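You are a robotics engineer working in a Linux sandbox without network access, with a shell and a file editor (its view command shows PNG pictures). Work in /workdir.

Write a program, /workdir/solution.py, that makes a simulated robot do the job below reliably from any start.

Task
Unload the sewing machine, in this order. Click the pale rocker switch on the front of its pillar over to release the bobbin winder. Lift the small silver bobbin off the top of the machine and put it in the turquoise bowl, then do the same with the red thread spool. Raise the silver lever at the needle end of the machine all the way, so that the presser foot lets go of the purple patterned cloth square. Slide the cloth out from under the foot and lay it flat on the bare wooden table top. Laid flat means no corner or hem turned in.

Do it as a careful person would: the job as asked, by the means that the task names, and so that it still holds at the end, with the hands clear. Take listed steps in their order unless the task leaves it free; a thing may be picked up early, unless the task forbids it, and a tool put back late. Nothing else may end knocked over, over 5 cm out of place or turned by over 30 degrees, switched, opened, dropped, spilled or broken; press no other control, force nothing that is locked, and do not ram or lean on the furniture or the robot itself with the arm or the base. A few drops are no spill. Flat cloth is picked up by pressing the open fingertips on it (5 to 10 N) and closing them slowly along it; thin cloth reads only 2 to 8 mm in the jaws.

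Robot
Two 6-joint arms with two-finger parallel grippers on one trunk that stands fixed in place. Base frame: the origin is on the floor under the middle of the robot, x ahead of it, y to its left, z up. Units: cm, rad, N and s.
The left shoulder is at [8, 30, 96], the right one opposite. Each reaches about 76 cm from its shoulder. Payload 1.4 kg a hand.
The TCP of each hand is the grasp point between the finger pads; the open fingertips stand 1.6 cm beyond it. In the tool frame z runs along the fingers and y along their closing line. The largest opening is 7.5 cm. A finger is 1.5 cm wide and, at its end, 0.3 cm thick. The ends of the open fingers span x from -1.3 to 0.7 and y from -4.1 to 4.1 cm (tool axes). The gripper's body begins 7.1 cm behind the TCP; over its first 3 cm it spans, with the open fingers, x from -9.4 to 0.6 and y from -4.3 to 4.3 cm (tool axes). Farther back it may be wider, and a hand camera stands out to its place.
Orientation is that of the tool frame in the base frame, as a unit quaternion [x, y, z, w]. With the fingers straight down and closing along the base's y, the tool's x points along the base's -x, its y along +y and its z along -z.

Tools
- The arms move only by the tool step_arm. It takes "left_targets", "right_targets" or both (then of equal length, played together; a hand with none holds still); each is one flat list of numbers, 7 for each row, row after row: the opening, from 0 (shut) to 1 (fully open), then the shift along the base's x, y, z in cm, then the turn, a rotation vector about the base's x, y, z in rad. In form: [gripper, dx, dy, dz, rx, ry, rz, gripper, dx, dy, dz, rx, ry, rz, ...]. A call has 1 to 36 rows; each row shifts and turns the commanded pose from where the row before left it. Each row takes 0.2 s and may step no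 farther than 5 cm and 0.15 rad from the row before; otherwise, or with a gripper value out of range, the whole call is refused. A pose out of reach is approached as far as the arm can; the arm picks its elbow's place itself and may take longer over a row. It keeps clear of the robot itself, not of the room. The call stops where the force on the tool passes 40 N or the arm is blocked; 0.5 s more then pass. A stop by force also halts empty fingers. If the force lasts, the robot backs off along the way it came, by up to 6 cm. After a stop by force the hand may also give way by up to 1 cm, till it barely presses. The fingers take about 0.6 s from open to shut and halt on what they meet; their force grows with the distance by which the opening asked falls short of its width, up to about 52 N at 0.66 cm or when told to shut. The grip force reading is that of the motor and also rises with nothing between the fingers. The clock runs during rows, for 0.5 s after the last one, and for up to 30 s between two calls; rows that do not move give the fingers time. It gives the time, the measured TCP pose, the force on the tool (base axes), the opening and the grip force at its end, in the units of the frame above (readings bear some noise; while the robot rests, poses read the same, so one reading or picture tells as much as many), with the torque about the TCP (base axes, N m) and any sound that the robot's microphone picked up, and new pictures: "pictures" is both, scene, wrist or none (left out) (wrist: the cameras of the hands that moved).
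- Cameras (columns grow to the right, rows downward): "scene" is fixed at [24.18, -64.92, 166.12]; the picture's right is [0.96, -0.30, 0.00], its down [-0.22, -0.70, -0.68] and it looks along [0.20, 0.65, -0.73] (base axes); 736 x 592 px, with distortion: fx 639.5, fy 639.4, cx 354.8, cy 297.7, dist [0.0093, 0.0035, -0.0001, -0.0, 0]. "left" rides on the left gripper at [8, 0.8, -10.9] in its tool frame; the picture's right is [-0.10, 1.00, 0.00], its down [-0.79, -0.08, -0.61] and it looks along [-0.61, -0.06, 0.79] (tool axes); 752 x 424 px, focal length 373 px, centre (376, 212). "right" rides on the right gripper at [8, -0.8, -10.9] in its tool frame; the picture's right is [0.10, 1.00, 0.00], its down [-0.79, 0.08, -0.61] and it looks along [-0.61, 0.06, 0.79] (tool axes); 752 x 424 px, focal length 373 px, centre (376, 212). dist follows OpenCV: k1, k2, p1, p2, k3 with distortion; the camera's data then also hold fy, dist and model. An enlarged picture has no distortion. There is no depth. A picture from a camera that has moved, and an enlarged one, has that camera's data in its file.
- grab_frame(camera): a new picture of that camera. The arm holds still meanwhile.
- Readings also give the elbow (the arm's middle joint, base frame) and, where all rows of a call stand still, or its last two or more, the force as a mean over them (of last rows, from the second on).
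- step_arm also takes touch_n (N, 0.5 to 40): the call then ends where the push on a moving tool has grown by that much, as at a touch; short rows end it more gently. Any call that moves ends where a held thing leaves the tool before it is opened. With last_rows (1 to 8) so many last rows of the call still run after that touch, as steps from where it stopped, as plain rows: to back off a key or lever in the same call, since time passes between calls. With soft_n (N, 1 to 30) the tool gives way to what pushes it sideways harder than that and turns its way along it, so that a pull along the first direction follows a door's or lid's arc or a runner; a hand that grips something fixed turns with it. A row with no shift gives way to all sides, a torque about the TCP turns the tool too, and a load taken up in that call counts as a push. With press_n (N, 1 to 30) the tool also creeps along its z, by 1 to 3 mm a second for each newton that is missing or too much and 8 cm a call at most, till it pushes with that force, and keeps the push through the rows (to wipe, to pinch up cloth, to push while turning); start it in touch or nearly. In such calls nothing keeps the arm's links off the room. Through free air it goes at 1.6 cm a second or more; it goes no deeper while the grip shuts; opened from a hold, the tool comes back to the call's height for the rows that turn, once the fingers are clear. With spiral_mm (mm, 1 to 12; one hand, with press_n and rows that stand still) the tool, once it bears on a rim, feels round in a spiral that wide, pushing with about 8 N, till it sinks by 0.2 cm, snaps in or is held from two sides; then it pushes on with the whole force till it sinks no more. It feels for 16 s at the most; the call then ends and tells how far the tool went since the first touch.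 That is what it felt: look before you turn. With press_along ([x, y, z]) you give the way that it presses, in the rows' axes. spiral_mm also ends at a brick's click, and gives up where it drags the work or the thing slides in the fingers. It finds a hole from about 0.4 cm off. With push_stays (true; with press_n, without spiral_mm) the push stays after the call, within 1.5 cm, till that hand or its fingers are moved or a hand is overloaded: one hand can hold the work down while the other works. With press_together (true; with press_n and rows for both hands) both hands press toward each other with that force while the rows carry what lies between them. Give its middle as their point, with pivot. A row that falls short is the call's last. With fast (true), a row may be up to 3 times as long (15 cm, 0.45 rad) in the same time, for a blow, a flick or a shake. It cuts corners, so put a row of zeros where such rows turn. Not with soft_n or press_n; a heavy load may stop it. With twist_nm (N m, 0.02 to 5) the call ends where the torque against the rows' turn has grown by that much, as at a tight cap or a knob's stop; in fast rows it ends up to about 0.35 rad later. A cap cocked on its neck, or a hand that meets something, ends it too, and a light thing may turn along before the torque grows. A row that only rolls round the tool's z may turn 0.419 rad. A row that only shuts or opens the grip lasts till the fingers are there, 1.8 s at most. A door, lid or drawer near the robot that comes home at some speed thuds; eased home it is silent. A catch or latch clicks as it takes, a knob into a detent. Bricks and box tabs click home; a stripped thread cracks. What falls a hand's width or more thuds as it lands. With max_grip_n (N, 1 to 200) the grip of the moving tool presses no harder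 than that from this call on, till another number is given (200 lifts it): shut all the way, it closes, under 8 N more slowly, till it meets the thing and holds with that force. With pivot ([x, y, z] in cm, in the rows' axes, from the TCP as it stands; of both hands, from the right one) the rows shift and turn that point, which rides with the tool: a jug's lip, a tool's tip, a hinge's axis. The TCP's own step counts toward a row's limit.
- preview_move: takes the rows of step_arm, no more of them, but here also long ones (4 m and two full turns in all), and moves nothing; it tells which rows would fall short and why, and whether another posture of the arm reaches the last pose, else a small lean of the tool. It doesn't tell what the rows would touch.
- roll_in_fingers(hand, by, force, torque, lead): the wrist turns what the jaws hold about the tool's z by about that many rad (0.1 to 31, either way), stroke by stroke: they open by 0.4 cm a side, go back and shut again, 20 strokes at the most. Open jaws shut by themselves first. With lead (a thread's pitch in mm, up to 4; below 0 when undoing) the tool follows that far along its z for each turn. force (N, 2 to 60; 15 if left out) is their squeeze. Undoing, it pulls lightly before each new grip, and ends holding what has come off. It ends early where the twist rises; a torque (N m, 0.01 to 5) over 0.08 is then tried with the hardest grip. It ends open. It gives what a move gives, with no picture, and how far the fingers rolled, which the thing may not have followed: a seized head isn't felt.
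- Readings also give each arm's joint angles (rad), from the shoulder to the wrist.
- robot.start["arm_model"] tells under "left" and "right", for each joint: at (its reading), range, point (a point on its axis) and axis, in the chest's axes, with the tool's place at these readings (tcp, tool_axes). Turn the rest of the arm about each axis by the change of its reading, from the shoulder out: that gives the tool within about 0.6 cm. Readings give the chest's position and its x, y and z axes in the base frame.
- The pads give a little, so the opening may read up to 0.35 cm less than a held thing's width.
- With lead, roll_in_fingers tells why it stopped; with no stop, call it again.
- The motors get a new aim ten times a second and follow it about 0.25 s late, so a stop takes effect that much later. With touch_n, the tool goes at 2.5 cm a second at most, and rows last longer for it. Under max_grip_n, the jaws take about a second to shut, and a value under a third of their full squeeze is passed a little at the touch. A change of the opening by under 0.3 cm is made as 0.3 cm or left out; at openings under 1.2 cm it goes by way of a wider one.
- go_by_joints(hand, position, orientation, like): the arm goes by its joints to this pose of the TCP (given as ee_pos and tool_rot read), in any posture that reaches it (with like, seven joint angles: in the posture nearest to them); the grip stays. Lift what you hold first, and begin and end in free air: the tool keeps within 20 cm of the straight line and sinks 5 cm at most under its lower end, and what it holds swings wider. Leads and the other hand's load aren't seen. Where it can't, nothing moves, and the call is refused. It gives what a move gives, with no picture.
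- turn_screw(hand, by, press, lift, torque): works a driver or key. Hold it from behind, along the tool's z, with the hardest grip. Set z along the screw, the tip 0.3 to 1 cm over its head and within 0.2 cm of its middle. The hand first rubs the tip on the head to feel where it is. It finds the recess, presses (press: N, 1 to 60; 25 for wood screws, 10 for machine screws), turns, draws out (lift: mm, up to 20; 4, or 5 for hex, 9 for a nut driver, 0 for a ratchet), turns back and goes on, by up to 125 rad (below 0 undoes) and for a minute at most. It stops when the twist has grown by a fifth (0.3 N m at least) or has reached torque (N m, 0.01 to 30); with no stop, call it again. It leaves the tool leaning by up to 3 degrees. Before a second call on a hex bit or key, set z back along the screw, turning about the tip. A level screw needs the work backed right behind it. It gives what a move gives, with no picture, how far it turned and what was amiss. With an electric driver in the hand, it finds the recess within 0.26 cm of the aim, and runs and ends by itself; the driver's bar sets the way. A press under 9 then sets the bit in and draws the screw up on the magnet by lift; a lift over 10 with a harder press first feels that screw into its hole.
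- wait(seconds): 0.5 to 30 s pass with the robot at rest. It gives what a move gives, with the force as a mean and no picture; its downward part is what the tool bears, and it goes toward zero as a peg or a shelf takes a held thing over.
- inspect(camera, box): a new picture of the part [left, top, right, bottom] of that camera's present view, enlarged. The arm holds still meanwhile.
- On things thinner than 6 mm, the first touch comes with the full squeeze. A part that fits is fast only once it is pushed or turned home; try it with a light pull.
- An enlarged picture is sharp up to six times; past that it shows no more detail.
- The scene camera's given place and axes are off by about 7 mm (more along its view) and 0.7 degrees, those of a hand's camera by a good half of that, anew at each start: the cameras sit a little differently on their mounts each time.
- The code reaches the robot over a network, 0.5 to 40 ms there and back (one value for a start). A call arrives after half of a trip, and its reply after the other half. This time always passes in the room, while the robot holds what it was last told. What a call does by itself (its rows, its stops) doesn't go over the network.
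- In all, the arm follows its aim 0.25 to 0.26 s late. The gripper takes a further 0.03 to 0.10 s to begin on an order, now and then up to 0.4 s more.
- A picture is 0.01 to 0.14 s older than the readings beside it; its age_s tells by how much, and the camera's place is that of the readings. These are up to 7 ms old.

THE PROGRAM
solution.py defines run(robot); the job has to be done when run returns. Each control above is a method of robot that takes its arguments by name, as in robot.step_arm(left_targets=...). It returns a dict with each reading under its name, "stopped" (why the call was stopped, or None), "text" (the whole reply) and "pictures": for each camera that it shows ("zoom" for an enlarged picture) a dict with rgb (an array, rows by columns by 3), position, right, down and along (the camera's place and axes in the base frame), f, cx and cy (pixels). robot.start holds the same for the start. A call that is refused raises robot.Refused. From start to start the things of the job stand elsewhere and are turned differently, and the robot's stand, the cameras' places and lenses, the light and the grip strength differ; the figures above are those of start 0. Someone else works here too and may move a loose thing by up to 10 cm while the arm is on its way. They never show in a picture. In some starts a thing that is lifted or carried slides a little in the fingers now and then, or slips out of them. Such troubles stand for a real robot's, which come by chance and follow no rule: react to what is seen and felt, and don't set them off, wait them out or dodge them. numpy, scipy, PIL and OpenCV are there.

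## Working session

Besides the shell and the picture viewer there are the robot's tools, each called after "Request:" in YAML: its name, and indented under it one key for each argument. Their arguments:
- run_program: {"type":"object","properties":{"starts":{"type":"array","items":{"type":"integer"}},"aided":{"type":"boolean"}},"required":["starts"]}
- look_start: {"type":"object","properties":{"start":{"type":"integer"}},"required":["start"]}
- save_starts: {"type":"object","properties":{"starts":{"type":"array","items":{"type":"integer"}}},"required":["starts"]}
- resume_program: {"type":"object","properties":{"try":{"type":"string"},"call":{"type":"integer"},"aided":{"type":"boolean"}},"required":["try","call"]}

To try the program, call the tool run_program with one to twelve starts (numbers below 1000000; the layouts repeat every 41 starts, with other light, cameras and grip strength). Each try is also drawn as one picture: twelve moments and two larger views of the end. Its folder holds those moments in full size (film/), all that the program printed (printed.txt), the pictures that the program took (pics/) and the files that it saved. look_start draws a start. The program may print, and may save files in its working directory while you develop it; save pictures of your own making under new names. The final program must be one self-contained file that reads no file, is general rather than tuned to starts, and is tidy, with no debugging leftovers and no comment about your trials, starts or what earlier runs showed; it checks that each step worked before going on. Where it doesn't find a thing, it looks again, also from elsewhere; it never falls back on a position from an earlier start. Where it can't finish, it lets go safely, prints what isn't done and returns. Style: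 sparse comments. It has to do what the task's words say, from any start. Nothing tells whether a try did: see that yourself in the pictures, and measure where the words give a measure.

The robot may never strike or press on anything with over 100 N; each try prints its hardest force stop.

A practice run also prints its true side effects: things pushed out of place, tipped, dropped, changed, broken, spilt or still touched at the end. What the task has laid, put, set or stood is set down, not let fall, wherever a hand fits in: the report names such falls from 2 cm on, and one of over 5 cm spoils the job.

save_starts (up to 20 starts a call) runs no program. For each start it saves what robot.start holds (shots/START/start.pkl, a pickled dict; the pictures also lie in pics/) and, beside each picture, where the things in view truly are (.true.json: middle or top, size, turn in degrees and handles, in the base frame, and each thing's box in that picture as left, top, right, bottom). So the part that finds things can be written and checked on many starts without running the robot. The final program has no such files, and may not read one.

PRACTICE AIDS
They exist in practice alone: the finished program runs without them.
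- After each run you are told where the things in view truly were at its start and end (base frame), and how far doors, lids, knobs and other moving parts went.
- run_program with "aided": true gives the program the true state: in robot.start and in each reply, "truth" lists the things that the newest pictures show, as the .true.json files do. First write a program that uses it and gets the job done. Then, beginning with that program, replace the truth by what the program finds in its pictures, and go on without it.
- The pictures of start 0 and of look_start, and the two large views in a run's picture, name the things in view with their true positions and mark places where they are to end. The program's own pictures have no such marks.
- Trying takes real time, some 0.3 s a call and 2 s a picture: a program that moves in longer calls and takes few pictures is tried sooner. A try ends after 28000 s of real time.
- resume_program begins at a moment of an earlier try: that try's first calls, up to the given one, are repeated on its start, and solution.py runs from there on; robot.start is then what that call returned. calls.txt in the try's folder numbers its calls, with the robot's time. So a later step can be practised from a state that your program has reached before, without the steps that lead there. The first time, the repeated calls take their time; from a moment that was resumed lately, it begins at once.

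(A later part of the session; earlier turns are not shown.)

```bash
cd /workdir && cat src/a_vision.py
```

```text
"""Unload the sewing machine: rocker, bobbin, spool, lever, cloth.

Places are kept in the machine's frame: the origin is on the table under its
middle, x runs from the needle to the hand wheel, y from front to back, z up.
The hands are guided by fitting the machine's outline in their own cameras.
"""
from functools import lru_cache
from itertools import combinations

import cv2
import numpy as np
from scipy.linalg import block_diag
from scipy.spatial import ConvexHull
from scipy.spatial.transform import Rotation
import pickle  #DEV

inv, norm = np.linalg.inv, np.linalg.norm
X, Y, Z = np.eye(3)
RNG = np.random.default_rng(0)

TABLE_HEIGHT = 76.0
TABLE_LOW, TABLE_HIGH = np.array([-108.0, -24.1, -3.0]), np.array([36.0, 25.9, 0.0])
BED_TOP = 5.5
ROCKER = np.array([11.0, -4.0, 19.0])
ROCKER_TILT = 8.0
BOBBIN_CUP = np.array([12.5, 0.0, 25.0])
SPOOL_CUP = np.array([5.0, 0.0, 25.37])
LEVER = np.array([-16.3, 1.2, 16.0])
LEVER_DOWN, LEVER_THICK = 50.0, 0.95
FOOT = np.array([-13.0, 0.0, BED_TOP])
CLOTH_SIDE, CLOTH_THICK = 12.8, 0.7
BOWL_RADIUS, BOWL_HEIGHT, BOWL_FLOOR = 5.5, 5.1, 0.4


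class Unfinished(Exception):
    pass


class Slipped(Exception):
    pass


class Blocked(Exception):
    pass


# ---------------------------------------------------------------- geometry

def turn(vector):
    return Rotation.from_rotvec(vector).as_matrix()


def rotvec(matrix):
    return Rotation.from_matrix(matrix).as_rotvec()


def pose(axes, place):
    result = np.eye(4)
    result[:3, :3], result[:3, 3] = axes, place
    return result


def shift(vector):
    return pose(np.eye(3), vector)


def apply(frame, points):
    return np.asarray(points, float) @ frame[:3, :3].T + frame[:3, 3]


def nudge(frame, change, pivot):
    spin = turn(change[3:])
    return pose(spin, pivot + change[:3] - spin @ pivot) @ frame


def offset(frame, origin, pivot):
    change = frame @ inv(origin)
    return np.r_[apply(change, pivot) - pivot, rotvec(change[:3, :3])]


def spread(cm, degrees):
    return np.diag(np.r_[np.broadcast_to(cm, 3), np.radians(np.broadcast_to(degrees, 3))] ** 2)


def spread_along(frame, cm):
    return block_diag(np.outer(frame[:3, 2], frame[:3, 2]) * cm ** 2, np.zeros((3, 3)))


def box(low, high, fillet=0.0):
    low, high = np.add(low, fillet), np.subtract(high, fillet)
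    signs = np.array(np.meshgrid([-1, 1], [-1, 1], [-1, 1])).reshape(3, -1).T
    ways = (signs[1:] + 1) / 2
    ways /= norm(ways, axis=1)[:, None]
    return np.concatenate([np.where(s > 0, high, low) + fillet * s * (ways if fillet else ways[:1]) for s in signs])


def lathe(origin, axis, rings, count=24):
    side = np.cross(axis, Y if abs(axis[1]) < 0.9 else X)
    side /= norm(side)
    angle = np.arange(count)[:, None] * 2 * np.pi / count
    circle = np.cos(angle) * side + np.sin(angle) * np.cross(axis, side)
    return np.concatenate([np.add(origin, along * axis) + radius * circle for along, radius in rings])


class Part:
    """A convex solid of one stuff."""

    def __init__(self, stuff, points):
        self.stuff, self.points = stuff, np.asarray(points, float)
        hull = ConvexHull(self.points)
        faces = hull.equations
        self.planes = np.unique(faces.round(4), axis=0)
        face, corner = np.nonzero(hull.neighbors > np.arange(len(faces))[:, None])
        other = hull.neighbors[face, corner]
        bent = np.abs(faces[face] - faces[other]).max(1) > 1e-4
        face, corner, other = face[bent], corner[bent], other[bent]
        self.ends = np.c_[hull.simplices[face, (corner + 1) % 3], hull.simplices[face, (corner + 2) % 3]]
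        self.sides, self.triangles = (faces[face], faces[other]), self.points[hull.simplices]

    def surface(self, spacing=0.7):
        found = []
        for a, b, c in self.triangles:
            count = int(max(norm(b - a), norm(c - a), norm(c - b)) / spacing) + 1
            i, j = np.nonzero(np.add.outer(np.arange(count + 1), np.arange(count + 1)) <= count)
            found.append(a + np.outer(i / count, b - a) + np.outer(j / count, c - a))
        points = np.concatenate(found)
        return points[np.unique((points / spacing).round(), axis=0, return_index=True)[1]]

    def distance(self, points):
        return (points @ self.planes[:, :3].T + self.planes[:, 3]).max(1)

    def hit(self, eye, rays):
        rate = rays @ self.planes[:, :3].T
        run = -(self.planes @ np.r_[eye, 1]) / np.where(np.abs(rate) < 1e-9, 1e-9, rate)
        near = np.where(rate < 0, run, -np.inf).max(1)
        far = np.where(rate >= 0, run, np.inf).min(1)
        return np.where((near < far) & (near > 0), near, np.inf)

    def outline(self, eye, spacing):
        """Points on the silhouette as seen from eye, with their outward normals."""
        front, back = (side @ np.r_[eye, 1] > 0 for side in self.sides)
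        a, b = self.points[self.ends[front != back].T]
        normal = np.cross(a - eye, b - eye)
        span = norm(normal, axis=1)
        normal *= (np.sign(((a - self.points.mean(0)) * normal).sum(1)) / span)[:, None]
        angle = np.arctan2(span, ((a - eye) * (b - eye)).sum(1))
        run = np.r_[0, np.cumsum(angle)]
        at = np.arange(spacing / 2, run[-1], spacing)
        i = np.searchsorted(run, at) - 1
        return a[i] + (b[i] - a[i]) * ((at - run[i]) / angle[i])[:, None], normal[i]


# ------------------------------------------------------------------ shapes

def machine_body():
    def ring(x, z, radius):
        return lathe([x, 0, z], X, [(0, radius)])
    return [
        Part('table', box(TABLE_LOW, TABLE_HIGH)),
        Part('wood', box([-21, -10.5, 0.05], [21, 10.5, 4.48], 0.8)),
        Part('enamel', box([-18.42, -8.45, 4.48], [18.42, 8.45, BED_TOP], 0.25)),
        Part('plain', box([-19.4, -8.6, BED_TOP - 0.1], [-5, 5, BED_TOP + CLOTH_THICK])),
        Part('enamel', lathe([11, 0, 0], Z, [(5.4, 4.45), (9.4, 3.1)])),
        Part('enamel', lathe([11, 0, 0], Z, [(9.4, 3.24), (20.5, 3.45)])),
        Part('enamel', np.r_[ring(-12, 20.48, 2.7), ring(0, 20.91, 2.47)]),
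        Part('enamel', np.r_[ring(0, 20.91, 2.47), ring(15.0, 20.52, 3.28)]),
        Part('enamel', box([-15.6, -2.46, 12.55], [-11.3, 2.46, 23.96], 1.0)),
        Part('chrome', lathe(SPOOL_CUP, Z, [(-1.6, 1.97), (0, 1.97)])),
        Part('chrome', lathe(BOBBIN_CUP, Z, [(-0.9, 1.43), (0, 1.43)])),
        Part('shade', lathe(SPOOL_CUP, Z, [(-1.62, 1.97), (-1.6, 1.97)])),
        Part('shade', lathe(BOBBIN_CUP, Z, [(-0.92, 1.43), (-0.9, 1.43)])),
        Part('wheel', lathe([17.37, 0, 20.3], X, [(-0.75, 5.84), (-0.35, 6.2), (0.35, 6.2), (0.75, 5.84)], 32)),
        Part('plain', box([-14.7, -5.4, 17.3], [-12.3, -2.5, 19.7])),
        Part('plain', box([9.8, -6.3, 11.8], [12.2, -3.4, 14.2])),
        Part('plain', lathe([0, 0, 14.5], X, [(21, 1.1), (28, 1.1)], 8)),
        Part('plain', box(FOOT + [-0.8, -1.6, 0.7], FOOT + [0.8, 1.6, 7.0])),
    ]


BODY = machine_body()
IRON = Part('plain', box([-58, 8.2, 0], [-30, 19.8, 15]))


def rocker_shape(tilt):
    return [Part('white', box([-0.9, -0.62, -1.4], [0.9, 0.18, 1.4], 0.2) @ turn(X * np.radians(tilt)).T + ROCKER)]


def lever_axis(angle):
    return -X * np.cos(np.radians(angle)) - Z * np.sin(np.radians(angle))


def lever_shape(angle):
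    return [Part('chrome', lathe(LEVER, lever_axis(angle), [(0, 0.39), (4.1, 0.39)], 12))]


def spool_shape():
    return [Part('red', lathe(SPOOL_CUP, Z, [(-0.8, 1.35), (2.8, 1.35)])),
            Part('cream', lathe(SPOOL_CUP, Z, [(2.8, 1.48), (3.16, 1.48)]))]


def bobbin_shape():
    return [Part('chrome', lathe(BOBBIN_CUP, Z, [(0.63, 1.01), (0.8, 1.01)]))]


def bowl_shape(place):
    rings = [(0, 2.6), (1.3, 3.8), (3.0, 4.85), (4.8, BOWL_RADIUS), (BOWL_HEIGHT, BOWL_RADIUS - 0.05)]
    return [Part('turquoise', lathe(place, Z, rings, 32))]


def finger_shapes(width):
    """Both fingers in the tool frame."""
    kink = [(0.75, -0.05, -1.28), (0.75, 0.6, -1.28), (-2.39, -0.05, -1.28), (-2.39, 0.05, -1.28)]
    tip = [(0.66, -0.05, 1.35), (0.66, 0.22, 1.35), (-0.33, -0.05, 1.35), (-1.34, -0.05, 0.37)]
    root = [(0.82, -0.05, -5.22), (0.82, 2.17, -5.22), (0.58, 2.34, -6.14), (0.58, -0.05, -6.14),
            (-4.83, -0.05, -5.22), (-4.83, 0.45, -5.22)]
    return [Part('finger', (np.array(kink + end) + Y * width / 2) * [1, side, 1])
            for side in (-1, 1) for end in (tip, root)]


@lru_cache(None)
def hand_points(width):
    """Points all over the fingers, the gripper's body and the camera, in the tool frame."""
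    finger = np.r_[box([-0.3, 0, 1.5], [0.7, 0.3, 1.6]), box([-9.1, 0, -7.1], [0.8, 2.35, -5])] + Y * width / 2
    camera = box([-1.3, -1.3, -2.6], [1.3, 1.3, 0]) @ turn(Y * 0.656) + [8, 0, -10.9]
    solids = finger, finger * [1, -1, 1], camera, box([-9.4, -4.3, -16], [0.6, 4.3, -7.1]), box([0, -1, -13], [8, 1, -12])
    return np.concatenate([Part('plain', points).surface() for points in solids])


# ------------------------------------------------------------------ seeing

# How a stuff differs from what lies behind it, in lightness, blueness and redness.
ANY = (0, 0, 0)
CONTRAST = {
    'enamel': {'room': (-1.3, 2, 0), 'table': (-0.5, 2.5, 0), 'wood': (0, 1.6, 0), 'white': (-2, 0, 0),
               'chrome': (-1, 1.5, 0), 'wheel': (-1, 1.5, 0)},
    'wood': {'room': (1.5, -1.5, 0), 'table': (1.5, -1.5, 0)},
    'white': {'enamel': (2, 0, 0)},
    'red': {'room': (0, 0, 1.8), 'table': (0, 0, 1.8), 'enamel': (0, 0, 1.8), 'chrome': (0, 0, 1.8), 'cream': (0, 0, 1.8)},
    'cream': {'room': ANY, 'table': (1.5, 0, 0), 'red': (0, 0, -1.8), 'enamel': (1.5, 0, 0)},
    'chrome': {'room': ANY, 'table': ANY, 'enamel': ANY, 'wood': ANY, 'red': (0, 0, -1.5)},
    'shade': {'chrome': (-1.2, 0, 0), 'room': (-1.2, 0, 0)},
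    'wheel': {'room': ANY},
    'turquoise': {'room': (0, 0, -1.2), 'table': (0, 0, -1.2), 'wood': (0, 0, -1.2), 'enamel': (0, 0, -1.5)},
    'finger': {'room': (-2.5, 1.5, -2.5)},
}


def colours(rgb):
    """Lightness, blueness and redness; shade and exposure leave the last two alone."""
    log = np.log(rgb + 6.0)
    return np.stack([log.mean(-1), log[..., 2] - log[..., 0], log[..., 0] - log[..., 1]], -1)


class View:
    """A picture, with the camera's pose as given (base frame) and as fitted (frame)."""

    def __init__(self, picture):
        rgb = picture['rgb']
        self.f, self.centre = float(picture['f']), np.array([picture['cx'], picture['cy']]) - 0.5
        if picture.get('dist') is not None:
            ideal = np.array([[self.f, 0, self.centre[0]], [0, self.f, self.centre[1]], [0, 0, 1]])
            real = ideal.copy()
            real[1, 1] = picture.get('fy', self.f)
            rgb = cv2.undistort(rgb, real, np.array(picture['dist'], float), None, ideal)
        axes = np.c_[picture['right'], picture['down'], picture['along']]
        self.given = pose(turn(rotvec(axes)), picture['position'])
        self.frame = self.given
        self.rgb = cv2.GaussianBlur(rgb.astype(np.float32), (0, 0), 0.8)
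        self.size = np.array(rgb.shape[1::-1])
        self.free = np.ones(rgb.shape[:2], np.uint8)
        self.raw = rgb  #DEV

    def project(self, points, frame=None):
        frame = self.frame if frame is None else frame
        local = (np.asarray(points, float) - frame[:3, 3]) @ frame[:3, :3]
        return self.centre + self.f * local[..., :2] / np.maximum(local[..., 2:], 1e-3)

    def rays(self, pixels):
        flat = (np.atleast_2d(pixels) - self.centre) / self.f
        return np.c_[flat, np.ones(len(flat))] @ self.frame[:3, :3].T

    def on_level(self, pixels, height):
        rays, eye = self.rays(pixels), self.frame[:3, 3]
        return eye + rays * (height - eye[2]) / np.minimum(rays[:, 2:], -1e-3)

    def onto(self, pixels, height, solid):
        """Where the pixels' rays meet the solid, or else that level."""
        eye = self.frame[:3, 3]
        rays = self.on_level(pixels, height) - eye
        return eye + rays * np.minimum(solid.hit(eye, rays), 1)[:, None]

    def pick(self, image, pixels):
        index = np.clip(pixels, 0, self.size - 1).round().astype(int)
        return image[index[..., 1], index[..., 0]]

    def usable(self, pixels, margin=3):
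        inside = ((pixels > margin) & (pixels < self.size - 1 - margin)).all(-1)
        return inside & (self.pick(self.free, pixels) > 0)

    def cover(self, solids, frame=None, grow=4):
        mask = np.zeros_like(self.free)
        for points in solids:
            pixels = np.clip(self.project(points, frame), -5000, 5000).astype(np.int32)
            cv2.fillConvexPoly(mask, cv2.convexHull(pixels), 1)
        return cv2.dilate(mask, np.ones((2 * grow + 1,) * 2, np.uint8)) > 0

    def purple(self):
        tone = colours(self.rgb)
        return tone[..., 2] + tone[..., 1] / 2

    def turquoise(self, strength=0.6):
        return colours(self.rgb)[..., 2] < -strength

    def blobs(self, mask, join=3, least=20):
        mask = cv2.morphologyEx((mask & (self.free > 0)).astype(np.uint8), cv2.MORPH_CLOSE,
                                cv2.getStructuringElement(cv2.MORPH_ELLIPSE, (join, join)))
        count, labels, stats, _ = cv2.connectedComponentsWithStats(mask)
        order = sorted(range(1, count), key=lambda i: -stats[i, 4])[:12]
        return [np.argwhere(labels == i)[:, ::-1].astype(float) for i in order if stats[i, 4] >= least]


class Edges:
    """The visible outline of some parts, and what the picture shows across it."""

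    def __init__(self, view, frame, parts, others=(), step=5):
        self.view, self.frame, eye = view, frame, frame[:3, 3]
        found = [part.outline(eye, step / view.f) for part in parts]
        points, normals = (np.concatenate(column) for column in zip(*found))
        owner = np.repeat(np.arange(len(parts)), [len(f[0]) for f in found])
        keep = ((points - eye) @ frame[:3, 2] > 2) & view.usable(view.project(points, frame))
        points, normals, owner = points[keep], normals[keep], owner[keep]
        solids, count = list(parts) + list(others), len(points)
        far = norm(points - eye, axis=1)
        aside = normals * (1.5 * far / view.f)[:, None]
        depth = np.array([solid.hit(eye, np.r_[points - aside, points + aside] - eye) for solid in solids])
        first = np.where(np.isfinite(depth.min(0)), depth.argmin(0), -1)
        stuffs = [solid.stuff for solid in solids] + ['room']
        contrast = [CONTRAST.get(stuffs[i], {}).get(stuffs[j]) for i, j in zip(owner, first[count:])]
        keep = (first[:count] == owner) & (depth.min(0)[count:] > 1 - 0.6 / far)
        keep &= np.array([c is not None for c in contrast], bool)
        self.points = points[keep]
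        self.contrast = np.array([c for c, k in zip(contrast, keep) if k], np.float32).reshape(-1, 3)
        across = normals[keep] @ frame[:3, :2]
        self.across = across / norm(across, axis=1)[:, None]
        self.pixels = view.project(self.points, frame)

    def __len__(self):
        return len(self.points)

    def evidence(self, reach):
        steps = np.arange(-reach - 2, reach + 3)[:, None]
        line = self.pixels[:, None] + steps * self.across[:, None]
        along = (self.across[:, ::-1] * [1, -1])[:, None]
        profile = np.mean([cv2.remap(self.view.rgb, (line + k * along).astype(np.float32), None, cv2.INTER_LINEAR,
                                     borderMode=cv2.BORDER_REPLICATE) for k in (-2, 0, 2)], 0)
        tone = colours(profile)
        change = tone[:, :-4] - tone[:, 4:]
        strength = (change * self.contrast[:, None]).sum(-1)
        unsigned = ~self.contrast.any(1)
        strength[unsigned] = 1.1 * norm(change[unsigned], axis=-1)
        return np.tanh(np.maximum(strength, 0)) * self.view.usable(line[:, 2:-2], 1), profile

    def match(self, reach):
        """How far off the true edge lies at each point, and how strong it is."""
        strength, profile = self.evidence(reach)
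        steps, rows = np.arange(-reach, reach + 1), np.arange(len(self))
        best = (strength * np.exp(-0.6 * (steps / reach) ** 2)).argmax(1)
        piece = profile[rows[:, None], np.clip(best[:, None] + np.arange(-1, 6), 0, profile.shape[1] - 1)]
        slope = (np.diff(piece, axis=1) * (piece[:, -1] - piece[:, 0])[:, None]).sum(-1)
        slope = np.maximum(slope, 0) ** 2 + 1e-6
        return steps[best] + slope @ np.arange(-2.5, 3) / slope.sum(1), strength[rows, best]

    def jacobian(self, pivot):
        axes = self.frame[:3, :3]
        local = (self.points - self.frame[:3, 3]) @ axes
        depthwise = -(self.across * local[:, :2]).sum(1) / local[:, 2]
        gain = self.view.f / local[:, 2:] * np.c_[self.across, depthwise] @ axes.T
        return -np.c_[gain, np.cross(self.points - pivot, gain)]

    def support(self, reach=3):
        if len(self) < 8:
            return 0.0
        miss, strength = self.match(reach)
        return float(np.mean((np.abs(miss) < 0.6 * reach) & (strength > 0.3)))


def rough_fit(edges, prior, pivot):
    """The best of many camera poses drawn from the prior."""
    root = np.linalg.cholesky(prior)
    gain = edges.jacobian(pivot) @ root
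    reach = int(np.clip(3 * np.percentile(norm(gain, axis=1), 80), 6, 90))
    strength = edges.evidence(reach)[0].astype(np.float32)
    rows, best = np.arange(len(edges)), np.zeros((1, 6))
    for scale, count in ((1.0, 6000), (0.3, 3000), (0.12, 2000), (0.05, 1000)):
        blur = max(1.0, scale * reach / 18)
        wide = cv2.GaussianBlur(cv2.dilate(strength, np.ones((1, 2 * int(blur / 2) + 1))), (0, 1), blur)
        wide = np.pad(wide - 0.5 * wide.mean(1, keepdims=True), ((0, 0), (1, 1)))
        tries = np.r_[best, best[RNG.integers(len(best), size=count)] + scale * RNG.standard_normal((count, 6))]
        index = np.clip((tries @ gain.T).round().astype(int) + reach + 1, 0, 2 * reach + 2)
        score = wide[rows, index].mean(1) - 0.003 * (tries ** 2).sum(1)
        best = tries[np.argsort(-score)[:max(6, int(40 * scale))]]
    return nudge(edges.frame, root @ best[0], pivot)


def fit(shots, guess, prior, pivot, others=()):
    """The camera pose that lays the parts of (view, parts) shots on their edges, the share on them, and its spread."""
    def outlines(frame, step=5):
        found = [Edges(view, frame, parts, others, step) for view, parts in shots]
        return [edges for edges in found if len(edges) >= 8]

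    frame, weight_of_prior = guess, inv(prior)
    for edges in outlines(guess, 7)[:1]:
        frame = rough_fit(edges, prior, pivot)
    for reach in (10, 6, 4, 3):
        found = outlines(frame)
        if not found:
            return guess, 0.0, prior
        miss, strength = np.concatenate([edges.match(reach) for edges in found], 1)
        gain = np.concatenate([edges.jacobian(pivot) for edges in found])
        pull, change, noise = weight_of_prior @ offset(frame, guess, pivot), np.zeros(6), reach / 3
        for _ in range(6):
            weight = strength ** 2 / (1 + ((miss - gain @ change) / noise) ** 2) ** 2 / (8 * noise ** 2)
            doubt = inv(gain.T @ (gain * weight[:, None]) + weight_of_prior)
            change = doubt @ (gain.T @ (weight * miss) - pull)
        frame = nudge(frame, change, pivot)
    return frame, float(np.mean((np.abs(miss - gain @ change) < 1.5) & (strength > 0.3))), doubt


def machine_candidates(view):
    """Likely poses of the machine in the base frame, from where its colours lie."""
    tone = colours(cv2.GaussianBlur(view.rgb, (0, 0), 2))
    blue = tone[..., 1] - np.percentile(tone[..., 1], 60)
    dark = tone[..., 0] < np.percentile(tone[..., 0], 85)
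    maps = {'enamel': np.clip(blue / 0.3, -1, 1) * dark, 'wood': np.clip(-blue - 0.3, -1, 1),
            'cloth': 1.5 * np.clip(cv2.GaussianBlur(view.purple(), (0, 0), 3) / 0.3 - 0.5, 0, 1)}
    marks = {
        'enamel': [(x, 0, 20.5) for x in range(-13, 14, 3)] + [(11, 0, z) for z in (8, 11, 14, 17)]
        + [(x, y, BED_TOP) for x in (-2, 3, 16) for y in (-6, 6)] + [(-13.5, 0, 15)],
        'wood': [(x, y, 3.5) for x in range(-18, 19, 6) for y in (-9.8, 9.8)]
        + [(x, y, 3.5) for x in (-20, 20) for y in (-5, 0, 5)],
        'cloth': [FOOT + (x, y, 0.5) for x in (-3, 1, 5) for y in (-6, -2, 2)] + [SPOOL_CUP + Z * 1.4] * 2}
    places = np.array(np.meshgrid(np.arange(20, 100, 2), np.arange(-70, 70, 2), [TABLE_HEIGHT])).reshape(3, -1).T
    found = []
    for yaw in np.radians(np.arange(0, 360, 5)):
        score = 0
        for name, points in marks.items():
            pixels = view.project(places[:, None] + np.array(points) @ turn(Z * yaw).T, view.given)
            score = score + (view.pick(maps[name], pixels) * view.usable(pixels)).mean(1)
        found.append((score.max(), pose(turn(Z * yaw), places[score.argmax()])))
    return [frame for _, frame in sorted(found, key=lambda item: -item[0])[:4]]


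def find_machine(view, parts, tilt):
    """The machine's likeliest pose in the base frame and the share of its outline seen; also sets the view's frame."""
    prior, best, guesses = spread([2, 2, 1.2 * tilt], [tilt, tilt, 4]), (None, 0.0), machine_candidates(view)
    for _ in range(3):
        for guess in guesses:
            camera = inv(guess) @ view.given
            frame, support, _ = fit([(view, parts)], camera, prior + spread_along(camera, 2), Z * 10)
            if support > best[1] and len(Edges(view, frame, parts)) > 60:
                view.frame, seen = frame, view.given @ inv(frame)
                best = pose(turn(Z * np.arctan2(seen[1, 0], seen[0, 0])), np.r_[seen[:2, 3], TABLE_HEIGHT]), support
        guesses = [best[0]] * 2 if best[1] else []
    return best


def find_bowl(view, machine):
    """The middle of the bowl's foot, or None."""
    for pixels in view.blobs(view.turquoise(), 5, 150)[:3]:
        points = view.on_level(pixels, 0.7 * BOWL_HEIGHT)
        place = np.r_[np.median(points[:, :2], 0), 0]
        if norm(place) > 60 or not 1.2 < points[:, :2].std(0).max() < 8:
            continue
        parts = bowl_shape(place)
        frame, support, _ = fit([(view, parts)], view.frame, spread([2, 2, 0.2], 0.2), place, machine)
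        seen = len(Edges(view, frame, parts, machine)) * 5 / view.f * norm(place - frame[:3, 3])
        inside = view.pick(view.cover([parts[0].points], frame), pixels).mean()
        if support > 0.35 and seen > 12 and inside > 0.9:
            return apply(view.frame @ inv(frame), place) * [1, 1, 0]
    return None


def shows_bowl(view, place):
    """Whether the picture is turquoise where a bowl at that place would be."""
    pixels = view.turquoise(0.15)[view.cover([bowl_shape(place)[0].points], grow=0) & (view.free > 0)]
    dlog('  turquoise', pixels.mean() if len(pixels) else None)  #DEV
    return len(pixels) > 200 and pixels.mean() > 0.55


def bowl_contents(view, place):
    """Of what lies in the bowl: how much darker its darkest spot is, and the area in cm2 that is red or cream."""
    inside = view.cover([lathe(place, Z, [(BOWL_HEIGHT, BOWL_RADIUS - 0.9)])], grow=0) & (view.free > 0)
    per_cm, light = view.f / norm(place - view.frame[:3, 3]), view.rgb[..., 1:].mean(-1)
    usual, tone = cv2.medianBlur(light.astype(np.uint8), int(2.4 * per_cm) | 1), colours(view.rgb)[inside]
    warm = (tone[:, 2] > -0.05) & (tone[:, 1] < -0.1)
    return np.log((usual + 6.0) / (light + 6))[inside].max(initial=0), warm.sum() / per_cm ** 2


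def find_fallen(view, earlier, height, hidden):
    """The most marked change since an earlier picture from nearly there: its strength, and its middle at that height."""
    base = Part('plain', box([-20.5, -10, 0], [20.5, 10, BED_TOP + height]))
    pixels = np.argwhere(np.ones_like(view.free))[:, ::-1]
    points = view.onto(pixels, height, base).reshape(*view.free.shape, 3)
    there = earlier.project(points).astype(np.float32)
    seen = (view.free > 0) & ~view.cover(hidden) & earlier.usable(there) & ~earlier.pick(earlier.cover(hidden), there)
    seen &= ((points[..., :2] > TABLE_LOW[:2] - 1) & (points[..., :2] < [TABLE_HIGH[0] + 1, 10])).all(-1)
    weight, reach = seen.astype(np.float32), np.ones((7, 7))

    def detail(rgb):
        log = np.log(rgb + 12)
        return log - cv2.GaussianBlur(log * weight[..., None], (0, 0), 22) / (cv2.GaussianBlur(weight, (0, 0), 22)[..., None] + 1e-3)
    now, then = detail(view.rgb), detail(cv2.remap(earlier.rgb, there, None, cv2.INTER_LINEAR))
    change = np.maximum(now - cv2.dilate(then, reach), cv2.erode(then, reach) - now).max(-1).clip(0) * weight
    strength = cv2.GaussianBlur(change, (0, 0), 5)
    middle = points.reshape(-1, 3)[strength.argmax()]
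    near = (norm(points - middle, axis=-1) < 1.5 + 2 * height) & (strength >= 0.3 * strength.max())
    return strength.max(), np.r_[points[near].mean(0)[:2], BED_TOP * (middle[2] > BED_TOP)]


def find_cloth(view):
    """Points spread over what is seen of the cloth, on the machine or on the table, or None."""
    blobs = view.blobs(view.purple() > 0.35, 9, 200)
    slope = Part('plain', np.r_[box([-23, -12.5, 0], [23, 12.5, 0.6]), box([-21, -10.5, 0], [21, 10.5, 5.0]),
                                box([-18.9, -8.9, 0], [18.9, 8.9, BED_TOP + CLOTH_THICK])])
    found = []
    for pixels in blobs:
        points = view.onto(pixels, CLOTH_THICK, slope)
        if norm(np.median(points, 0) - [-28, -4, 0]) < 25 and (not found or norm(points.mean(0) - found[0].mean(0)) < 10):
            found.append(points)
    return np.concatenate(found) if found else None


def find_lever(view, expected):
    """The lever's angle in degrees; the expected one unless the picture speaks against it."""
    def evidence(angle):
        return Edges(view, view.frame, lever_shape(angle), BODY, 2).support(4)
    best = max(np.arange(0, LEVER_DOWN + 1, 5), key=evidence)
    return best if evidence(best) > evidence(expected) + 0.2 else expected


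def corners_of(points):
    """The four points that span the most of a flat patch, in order round it."""
    hull = points[ConvexHull(points[:, :2]).vertices]
    fours = hull[list(combinations(range(0, len(hull), 1 + len(hull) // 45), 4))]
    return fours[np.cross(fours[:, 2] - fours[:, 0], fours[:, 3] - fours[:, 1])[:, 2].argmax()]


def lies_flat(cloth):
    """Whether the cloth has the outline of a whole square."""
    square = ConvexHull(corners_of(cloth)[:, :2]).volume
    dlog('  FLAT', cloth[:, 2].max(), square / CLOTH_SIDE ** 2, ConvexHull(cloth[:, :2]).volume / square)  #DEV
    return square > 0.87 * CLOTH_SIDE ** 2 and ConvexHull(cloth[:, :2]).volume < 1.16 * square


def depth_inside(cloth):
    sides = ConvexHull(cloth[:, :2]).equations
    return -(cloth[:, :2] @ sides[:, :2].T + sides[:, 2]).max(1)


def pinch_spot(cloth):
    """A place well inside the cloth's front left corner, on the bed or on the table but not between them."""
    unbacked = np.maximum(0, np.minimum(-15.5 - cloth[:, 0], cloth[:, 0] + 24.5))
    return cloth[np.argmin(cloth[:, :2] @ [0.7, 0.7] + 3 * np.maximum(0, 3.1 - depth_inside(cloth)) + 3 * unbacked)]


def whole_hems(cloth):
    """The middle and outward normal of each side, the likeliest whole and handy ones first."""
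    starts = corners_of(cloth)
    ends = np.roll(starts, -1, 0)
    lengths = norm(ends - starts, axis=1)
    outs = np.cross(ends - starts, Z) / lengths[:, None]
    order = np.argsort(np.abs(lengths - 0.97 * CLOTH_SIDE) + outs @ [1, 1, 0])
    return list(zip((starts + ends)[order] / 2, outs[order]))
```

```bash
cd /workdir && cat src/b_hand.py
```

```text
# ------------------------------------------------------------------ moving

FULL_WIDTH = 7.5
TIP, TOE = np.array([0.0, 0.0, 1.5]), np.array([0.66, 0.0, 1.4])
TRUNK, SHOULDER_RADIUS = Part('plain', box([-20, -40, 0], [17, 40, 85.3])), 6.0
OBSTACLES = BODY[1:3] + BODY[4:] + lever_shape(0) + [IRON]
STIFFNESS = np.array([80, 80, 80, 10, 10, 10])
JOINT_DOUBT = np.diag(np.radians([1, 1.5, 1.5, 2, 2, 2.5]) ** 2)
MACHINE_DOUBT, LOCAL_DOUBT = spread([2, 2, 1], [0.5, 0.5, 2]), spread(0.3, 0.6)


def facing(swing, pitch, roll=0):
    """Tool axes: fingers swung from the frame's y toward -x, pitched down and rolled, in degrees."""
    level = np.array([-Z, -X, Y]).T
    return turn(Z * np.radians(swing)) @ turn(-X * np.radians(pitch)) @ level @ turn(Z * np.radians(roll))


def placed(axes, point, on_tool=(0, 0, 0)):
    return pose(axes, point - axes @ on_tool)


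def between(start, end):
    return np.r_[end[:3, 3] - start[:3, 3], rotvec(end[:3, :3] @ start[:3, :3].T)]


def pieces(step, cm, rad):
    return int(max(norm(step[:3]) / cm, norm(step[3:]) / rad)) + 1


class Arm:
    """The joint model, to tell what a hand can reach and to allow for friction."""

    def __init__(self, start, side):
        model, joints = start['arm_model'][side], [0, 1, 3, 4, 5, 6]
        chest = pose(np.array(start['chest axes']).T, start['chest position'])
        self.rest = np.array(model['at'])[joints]
        self.low, self.high = np.array(model['range'])[joints].T
        self.points = apply(chest, np.array(model['point'])[joints])
        self.axes = np.array(model['axis'])[joints] @ chest[:3, :3].T
        self.tool = chest @ pose(turn(rotvec(np.array(model['tool_axes']).T)), model['tcp'])
        upper, lower = np.diff(self.points[1:4], axis=0)
        self.low[2] = self.rest[2] - np.arccos(upper @ lower / norm(upper) / norm(lower)) + 0.05

    def forward(self, angles):
        link, points, axes = np.eye(4), [], []
        for point, axis, spin in zip(self.points, self.axes, turn(self.axes * (angles - self.rest)[:, None])):
            points.append(apply(link, point))
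            axes.append(link[:3, :3] @ axis)
            link = link @ pose(spin, point - spin @ point)
        return link @ self.tool, np.array(points), np.array(axes)

    def solve(self, target, angles):
        """The joint angles nearest to a pose, and by how much they miss it."""
        for _ in range(40):
            tool, points, axes = self.forward(angles)
            error = between(tool, target) * [1, 1, 1, 20, 20, 20]
            if norm(error) < 0.005:
                break
            gain = np.c_[np.cross(axes, tool[:3, 3] - points), 20 * axes].T
            step = np.linalg.solve(gain.T @ gain + np.eye(6), gain.T @ error)
            angles = np.clip(angles + step * min(1, 0.4 / np.abs(step).max()), self.low, self.high)
        return angles, norm(error)

    def slack(self, target):
        """How far the joints stay from their ends at this pose in rad; below zero if out of reach."""
        angles, miss = self.solve(target, self.rest)
        if miss > 0.03:
            return -miss / 20
        return min(np.min((angles - self.low) * [1, 1, 0.4, 1, 1, 1]), np.min(self.high - angles))

    def give(self, angles, force):
        """How far each joint yields in rad when the fingertips push with that force."""
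        tool, points, axes = self.forward(angles)
        return np.cross(axes, apply(tool, TIP) - points) @ force / 100 / STIFFNESS

    def friction(self, place):
        """How far each joint trails its command in rad; at the shoulder that grows with the reach."""
        return np.array([3.3, 0.18 * norm((place - self.points[1])[:2]), 7, 7, 3.3, 4.5]) / 1000


class Hand:
    """One hand, moved in the machine's frame, with what its camera has shown of its true pose."""

    def __init__(self, robot, side):
        self.robot, self.side, self.arm = robot, side, Arm(robot.start, side)
        self.lag, self.slid, self.give, self.stickiness = np.zeros(6), np.zeros(6), np.zeros(6), np.ones(6)
        self.note(robot.start)
        self.mount = self.given_mount = inv(self.reading) @ View(robot.start['pictures'][side]).given
        self.machine, self.looked, self.shots = np.eye(4), self.reading, []
        self.faults, self.doubt = np.zeros(18), block_diag(JOINT_DOUBT, MACHINE_DOUBT, LOCAL_DOUBT)
        self.opening, self.holding, self.heard = FULL_WIDTH, 0.0, ''

    def note(self, reply):
        self.reply = reply
        axes = Rotation.from_quat(reply[self.side + '_tool_rot']).as_matrix()
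        self.reading = pose(axes, reply[self.side + '_ee_pos'])
        self.width = reply[self.side + '_grip_width']
        self.angles = self.arm.solve(self.reading, np.delete(reply[self.side + '_joint angles'], 2))[0]

    def effects(self, angles):
        """How the tool's pose is changed by the faults: offsets of the joints and of the machine, and a local rest."""
        tool, points, axes = self.arm.forward(angles)
        place, points, axes = apply(inv(self.machine), tool[:3, 3]), apply(inv(self.machine), points), axes @ self.machine[:3, :3]
        whole = np.eye(6)
        whole[:3, 3:] = np.cross(np.eye(3), place).T
        return np.c_[np.c_[np.cross(axes, place - points), axes].T, whole, np.eye(6)]

    def placing(self, reading, angles=None):
        read = inv(self.machine) @ reading
        return nudge(read, self.effects(self.angles if angles is None else angles) @ self.faults, read[:3, 3])

    def as_read(self, target, angles=None):
        return self.machine @ nudge(target, -self.effects(self.angles if angles is None else angles) @ self.faults, target[:3, 3])

    @property
    def tool(self):
        return self.placing(self.reading)

    def slack(self, *targets):
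        """The least room at these poses, from the joints' ends and from the robot's own body."""
        poses = [self.as_read(target) for target in targets]
        points = np.concatenate([apply(target, hand_points(FULL_WIDTH)) for target in poses])
        room = min(TRUNK.distance(points).min(), norm(points - self.arm.points[1], axis=1).min() - SHOULDER_RADIUS)
        return min(room / 10, *map(self.arm.slack, poses))

    def clearance(self, targets, obstacles):
        points = np.concatenate([apply(target, hand_points(width)) for target in targets for width in (self.opening, 1)])
        return min(part.distance(points).min() for part in obstacles)

    def choose(self, options, poses, enough=0.15, obstacles=()):
        """The first option whose poses are well within reach and clear of the obstacles, else the best one."""
        rated = []
        for option in options:
            targets = poses(*option)
            room = self.clearance(targets, obstacles) / 10 if obstacles else 1
            rated.append((min(room, self.slack(*targets)), option))
            if rated[-1][0] > enough:
                break
        room, option = max(rated, key=lambda item: item[0])
        dlog('  chose %.2f' % room, np.round(option, 1))  #DEV
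        if room < -0.05:
            raise Unfinished('the hand cannot get there')
        return option

    def watch(self, point, distance, angles):
        """Go to where the camera has the point in plain view, ahead of the fingers."""
        def poses(swing, pitch):
            return [placed(facing(swing, pitch), point, apply(self.mount, distance * (Z - 0.28 * Y)))]
        angles = angles + [(self.bearing(point), pitch) for pitch in (70, 60, 50, 42)]
        self.move(*poses(*self.choose(angles, poses, 0.2, OBSTACLES)), within=2.0)

    def bearing(self, point):
        """The swing at which the fingers point straight away from the shoulder."""
        away = point - apply(inv(self.machine), self.arm.points[0])
        return np.degrees(np.arctan2(-away[0], away[1]))

    def error(self, target):
        tool = self.tool
        return target[:3, 3] - tool[:3, 3], np.degrees(norm(rotvec(target[:3, :3] @ tool[:3, :3].T)))

    def play(self, steps, openings=None, **options):
        openings = np.full(len(steps), self.opening) if openings is None else openings
        rows = np.c_[openings / FULL_WIDTH, steps].ravel().tolist()
        self.note(self.robot.step_arm(**{self.side + '_targets': rows}, **options))
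        dev_step(self, steps, options)  #DEV
        stopped = self.reply['stopped']
        self.heard += str(self.reply.get('heard') or '')
        if stopped:
            self.unwind()
        if self.holding and (self.width < self.holding or 'left the tool' in str(stopped)):
            self.holding = 0.0
            raise Slipped
        return stopped

    def travel(self, *targets, pace=3.0, free=True, **options):
        """Go through the poses on straight lines, each joint led by its lag; in free air a stop is an error."""
        steps, last, angles, lag = [], self.tool, self.angles, self.lag
        aim = self.arm.forward(angles + lag)[0]
        for target in targets:
            way = between(last, target)
            count = pieces(way, pace, 0.1)
            for part in np.arange(1, count + 1)[:, None] / count * way:
                read = self.as_read(nudge(last, part, last[:3, 3]), angles)
                ahead, band = self.arm.solve(read, angles)[0], self.stickiness * self.arm.friction(read[:3, 3])
                angles, lag = ahead, np.clip(0.4 * lag + (ahead - angles) * band / 0.001, -band, band)
                aim, before = self.arm.forward(angles + lag)[0], aim
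                step = between(before, aim)
                steps += [step / pieces(step, 4.9, 0.145)] * pieces(step, 4.9, 0.145)
            last = target
        steps += [np.zeros(6)] * 2
        for first in range(0, len(steps), 36):
            stopped = self.play(steps[first:first + 36], **options)
            if stopped and free:
                raise Blocked
            if stopped:
                return stopped
        short = angles - self.angles
        if free:
            lesson = np.clip(short / band, -1, 1) * (lag - self.slid) / band * (np.abs(lag) > 0.9 * band)
            self.stickiness = np.clip(self.stickiness * (1 + [0.04, 0.12, 0.04, 0, 0, 0] * lesson), 0.6, 2.2)
        self.slid = np.where(np.abs(lag) > 0.9 * band, lag, self.slid)
        self.lag = np.clip(lag + short, -band, band) if free else lag + short
        dlog('      err', self.error(targets[-1])[0], 'dq', 1e3 * short.round(4), 'lag', (1e3 * self.lag).round(), self.stickiness[:3])  #DEV
        return None

    def lean(self, force, rows=4, steady=False):
        """Push with that force where the fingertips bear, leading the soft joints so that they don't skid."""
        force = self.machine[:3, :3] @ force
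        last, self.give = self.give, self.arm.give(self.angles, force)
        aims = [self.arm.forward(self.angles + last + part * (self.give - last))[0] for part in np.linspace(0, 1, rows + 1)]
        steps = [step / pieces(step, 4.9, 0.145) for step in map(between, aims, aims[1:]) for _ in range(pieces(step, 4.9, 0.145))]
        options = dict(press_n=norm(force), press_along=list(force / norm(force))) if steady else {}
        return self.play(steps + [np.zeros(6)] * 2, **options)

    def unwind(self):
        """Note that the hand has caught up with its command."""
        self.lag, self.give = np.zeros(6), np.zeros(6)

    def next_aim(self, goal, within):
        """Where to go to get nearer to the goal, or None if the hand is near enough."""
        gap, angle = self.error(goal)
        trimmed = self.trimmed(gap)
        if angle > 4 or norm(gap) > max(1.4, within) or norm(between(trimmed, goal)[:3]) > max(0.35, within):
            return goal
        return trimmed if norm(self.error(trimmed)[0]) > within else None

    def move(self, *targets, pace=3.0, within=0.6):
        """Travel, then make up for what the soft joints have left over."""
        if len(targets) > 1:
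            self.travel(*targets, pace=pace)
        for _ in range(6):
            aim = self.next_aim(targets[-1], within)
            if aim is None:
                break
            self.travel(aim, pace=pace)
            if 'out of reach' in self.reply['text']:
                break

    def back_off(self):
        """Draw back from whatever the hand has run into."""
        tool = self.tool
        self.travel(shift(Z - 5 * tool[:3, 2]) @ tool, pace=1.5, free=False)

    def trimmed(self, gap):
        """The pose shifted by about that much with the light joints, since the shoulder sticks and slips."""
        tool, points, axes = self.arm.forward(self.angles)
        gain = np.cross(axes, tool[:3, 3] - points).T
        change = np.linalg.solve(gain.T @ gain + np.diag([20, 1e4, 18, 3, 4, 20]) ** 2, gain.T @ self.machine[:3, :3] @ gap)
        return self.placing(self.arm.forward(self.angles + change)[0])

    def grip(self, opening, **options):
        self.opening = opening
        self.play([np.zeros(6)] * 3, **options)
        return self.width

    def pinch(self, force):
        """Press the open fingertips on cloth and close them slowly along it."""
        self.lean(-Z * force)
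        openings, self.opening = np.r_[np.linspace(self.opening, 0, 12), 0, 0], 0
        self.play([np.zeros(6)] * 14, openings, max_grip_n=200)
        self.lean(np.zeros(3))
        return self.width

    def smooth(self, force):
        """Open the fingertips slowly while they press, to spread the pinched fold again."""
        self.lean(-Z * force)
        openings, self.opening = np.linspace(1.3, 5, 9), 5
        self.play([np.zeros(6)] * 9, openings)
        self.lean(np.zeros(3))

    def release(self, opening):
        self.holding = 0.0
        self.grip(opening)

    def silhouette(self):
        """Solids round the arm's links and the hand, in the base frame."""
        points, cube = self.arm.forward(self.angles)[1], box([-4, -4, -4], [4, 4, 4], 2.5)
        return [np.r_[a + cube, b + cube] for a, b in zip(points, points[1:])] + [apply(self.reading, hand_points(FULL_WIDTH))]

    def picture(self, held=()):
        view = View(self.robot.grab_frame(camera=self.side)['pictures'][self.side])
        side = max(4.6, self.width / 2 + 2.6)
        own = [part.points for part in finger_shapes(self.width)] + [box([-9, -side, -8], [0.9, side, -5.9])]
        view.free[view.cover(own + list(held), self.mount)] = 0
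        view.frame = self.tool @ self.mount
        return view

    def look(self, parts, held=(), others=()):
        """A picture with its camera placed on the parts' outline; the hand's pose is set right by it."""
        kept = np.exp(-0.05 - norm(between(self.looked, self.reading) * [1, 1, 1, 20, 20, 20]) / 40)
        fade, effects = np.r_[np.ones(12), np.full(6, kept)], self.effects(self.angles)
        self.faults, self.doubt, self.looked = self.faults * fade, self.doubt * np.outer(fade, fade), self.reading
        self.doubt[12:, 12:] += (1 - kept ** 2) * LOCAL_DOUBT
        view, tool, prior = self.picture(held), self.tool, effects @ self.doubt @ effects.T
        frame, support, left = fit([(view, parts)], view.frame, prior, tool[:3, 3], others)
        if support < 0.55:
            more = spread(0.8, 2)
            wider = fit([(view, parts)], view.frame, prior + more, tool[:3, 3], others)
            if wider[1] > max(support + 0.12, 0.45):
                frame, support, left = wider
                prior, self.doubt[12:, 12:] = prior + more, self.doubt[12:, 12:] + more
        change = between(tool, frame @ inv(self.mount))
        view.fitted = support > min(0.3 + 0.2 * norm(change[:3]), 0.55) and len(Edges(view, frame, parts, others)) > 40
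        if view.fitted:
            gain = self.doubt @ effects.T @ inv(prior)
            self.faults += gain @ change
            self.doubt -= gain @ (prior - left) @ gain.T
            view.frame = frame
        view.support, view.prior = support, prior  #DEV
        dev_look(self, view, parts, support, tool)  #DEV
        return view

    def guide(self, target, parts, within=0.15, tries=5, others=()):
        """Move to a pose by sight; tells whether the hand was seen to be there."""
        for _ in range(tries):
            self.move(target, pace=1.5, within=0.7 * within)
            if self.look(parts, (), others).fitted and self.next_aim(target, within) is None:
                return True
        return False

    def calibrate(self):
        """Find how the camera sits on the hand from the outline of the fingers, here and where it was done before."""
        for opening in (FULL_WIDTH, 2.5):
            self.grip(opening)
            view = View(self.robot.grab_frame(camera=self.side)['pictures'][self.side])
            view.free[320:] = 0
            self.shots.insert(0, (view, finger_shapes(self.width)))
        given, best = self.given_mount, (self.mount, 0.25)
        prior = spread(0.35, 0.3) + spread_along(given, 0.8)
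        for first in range(len(self.shots)):
            found = fit(self.shots[first:] + self.shots[:first], given, prior, given[:3, 3])
            best = max(best, found, key=lambda item: item[1])
        mount, support = best[:2]  #DEV
        dev_mount(self, self.shots[:2], mount, support)  #DEV
        self.mount = best[0]
```

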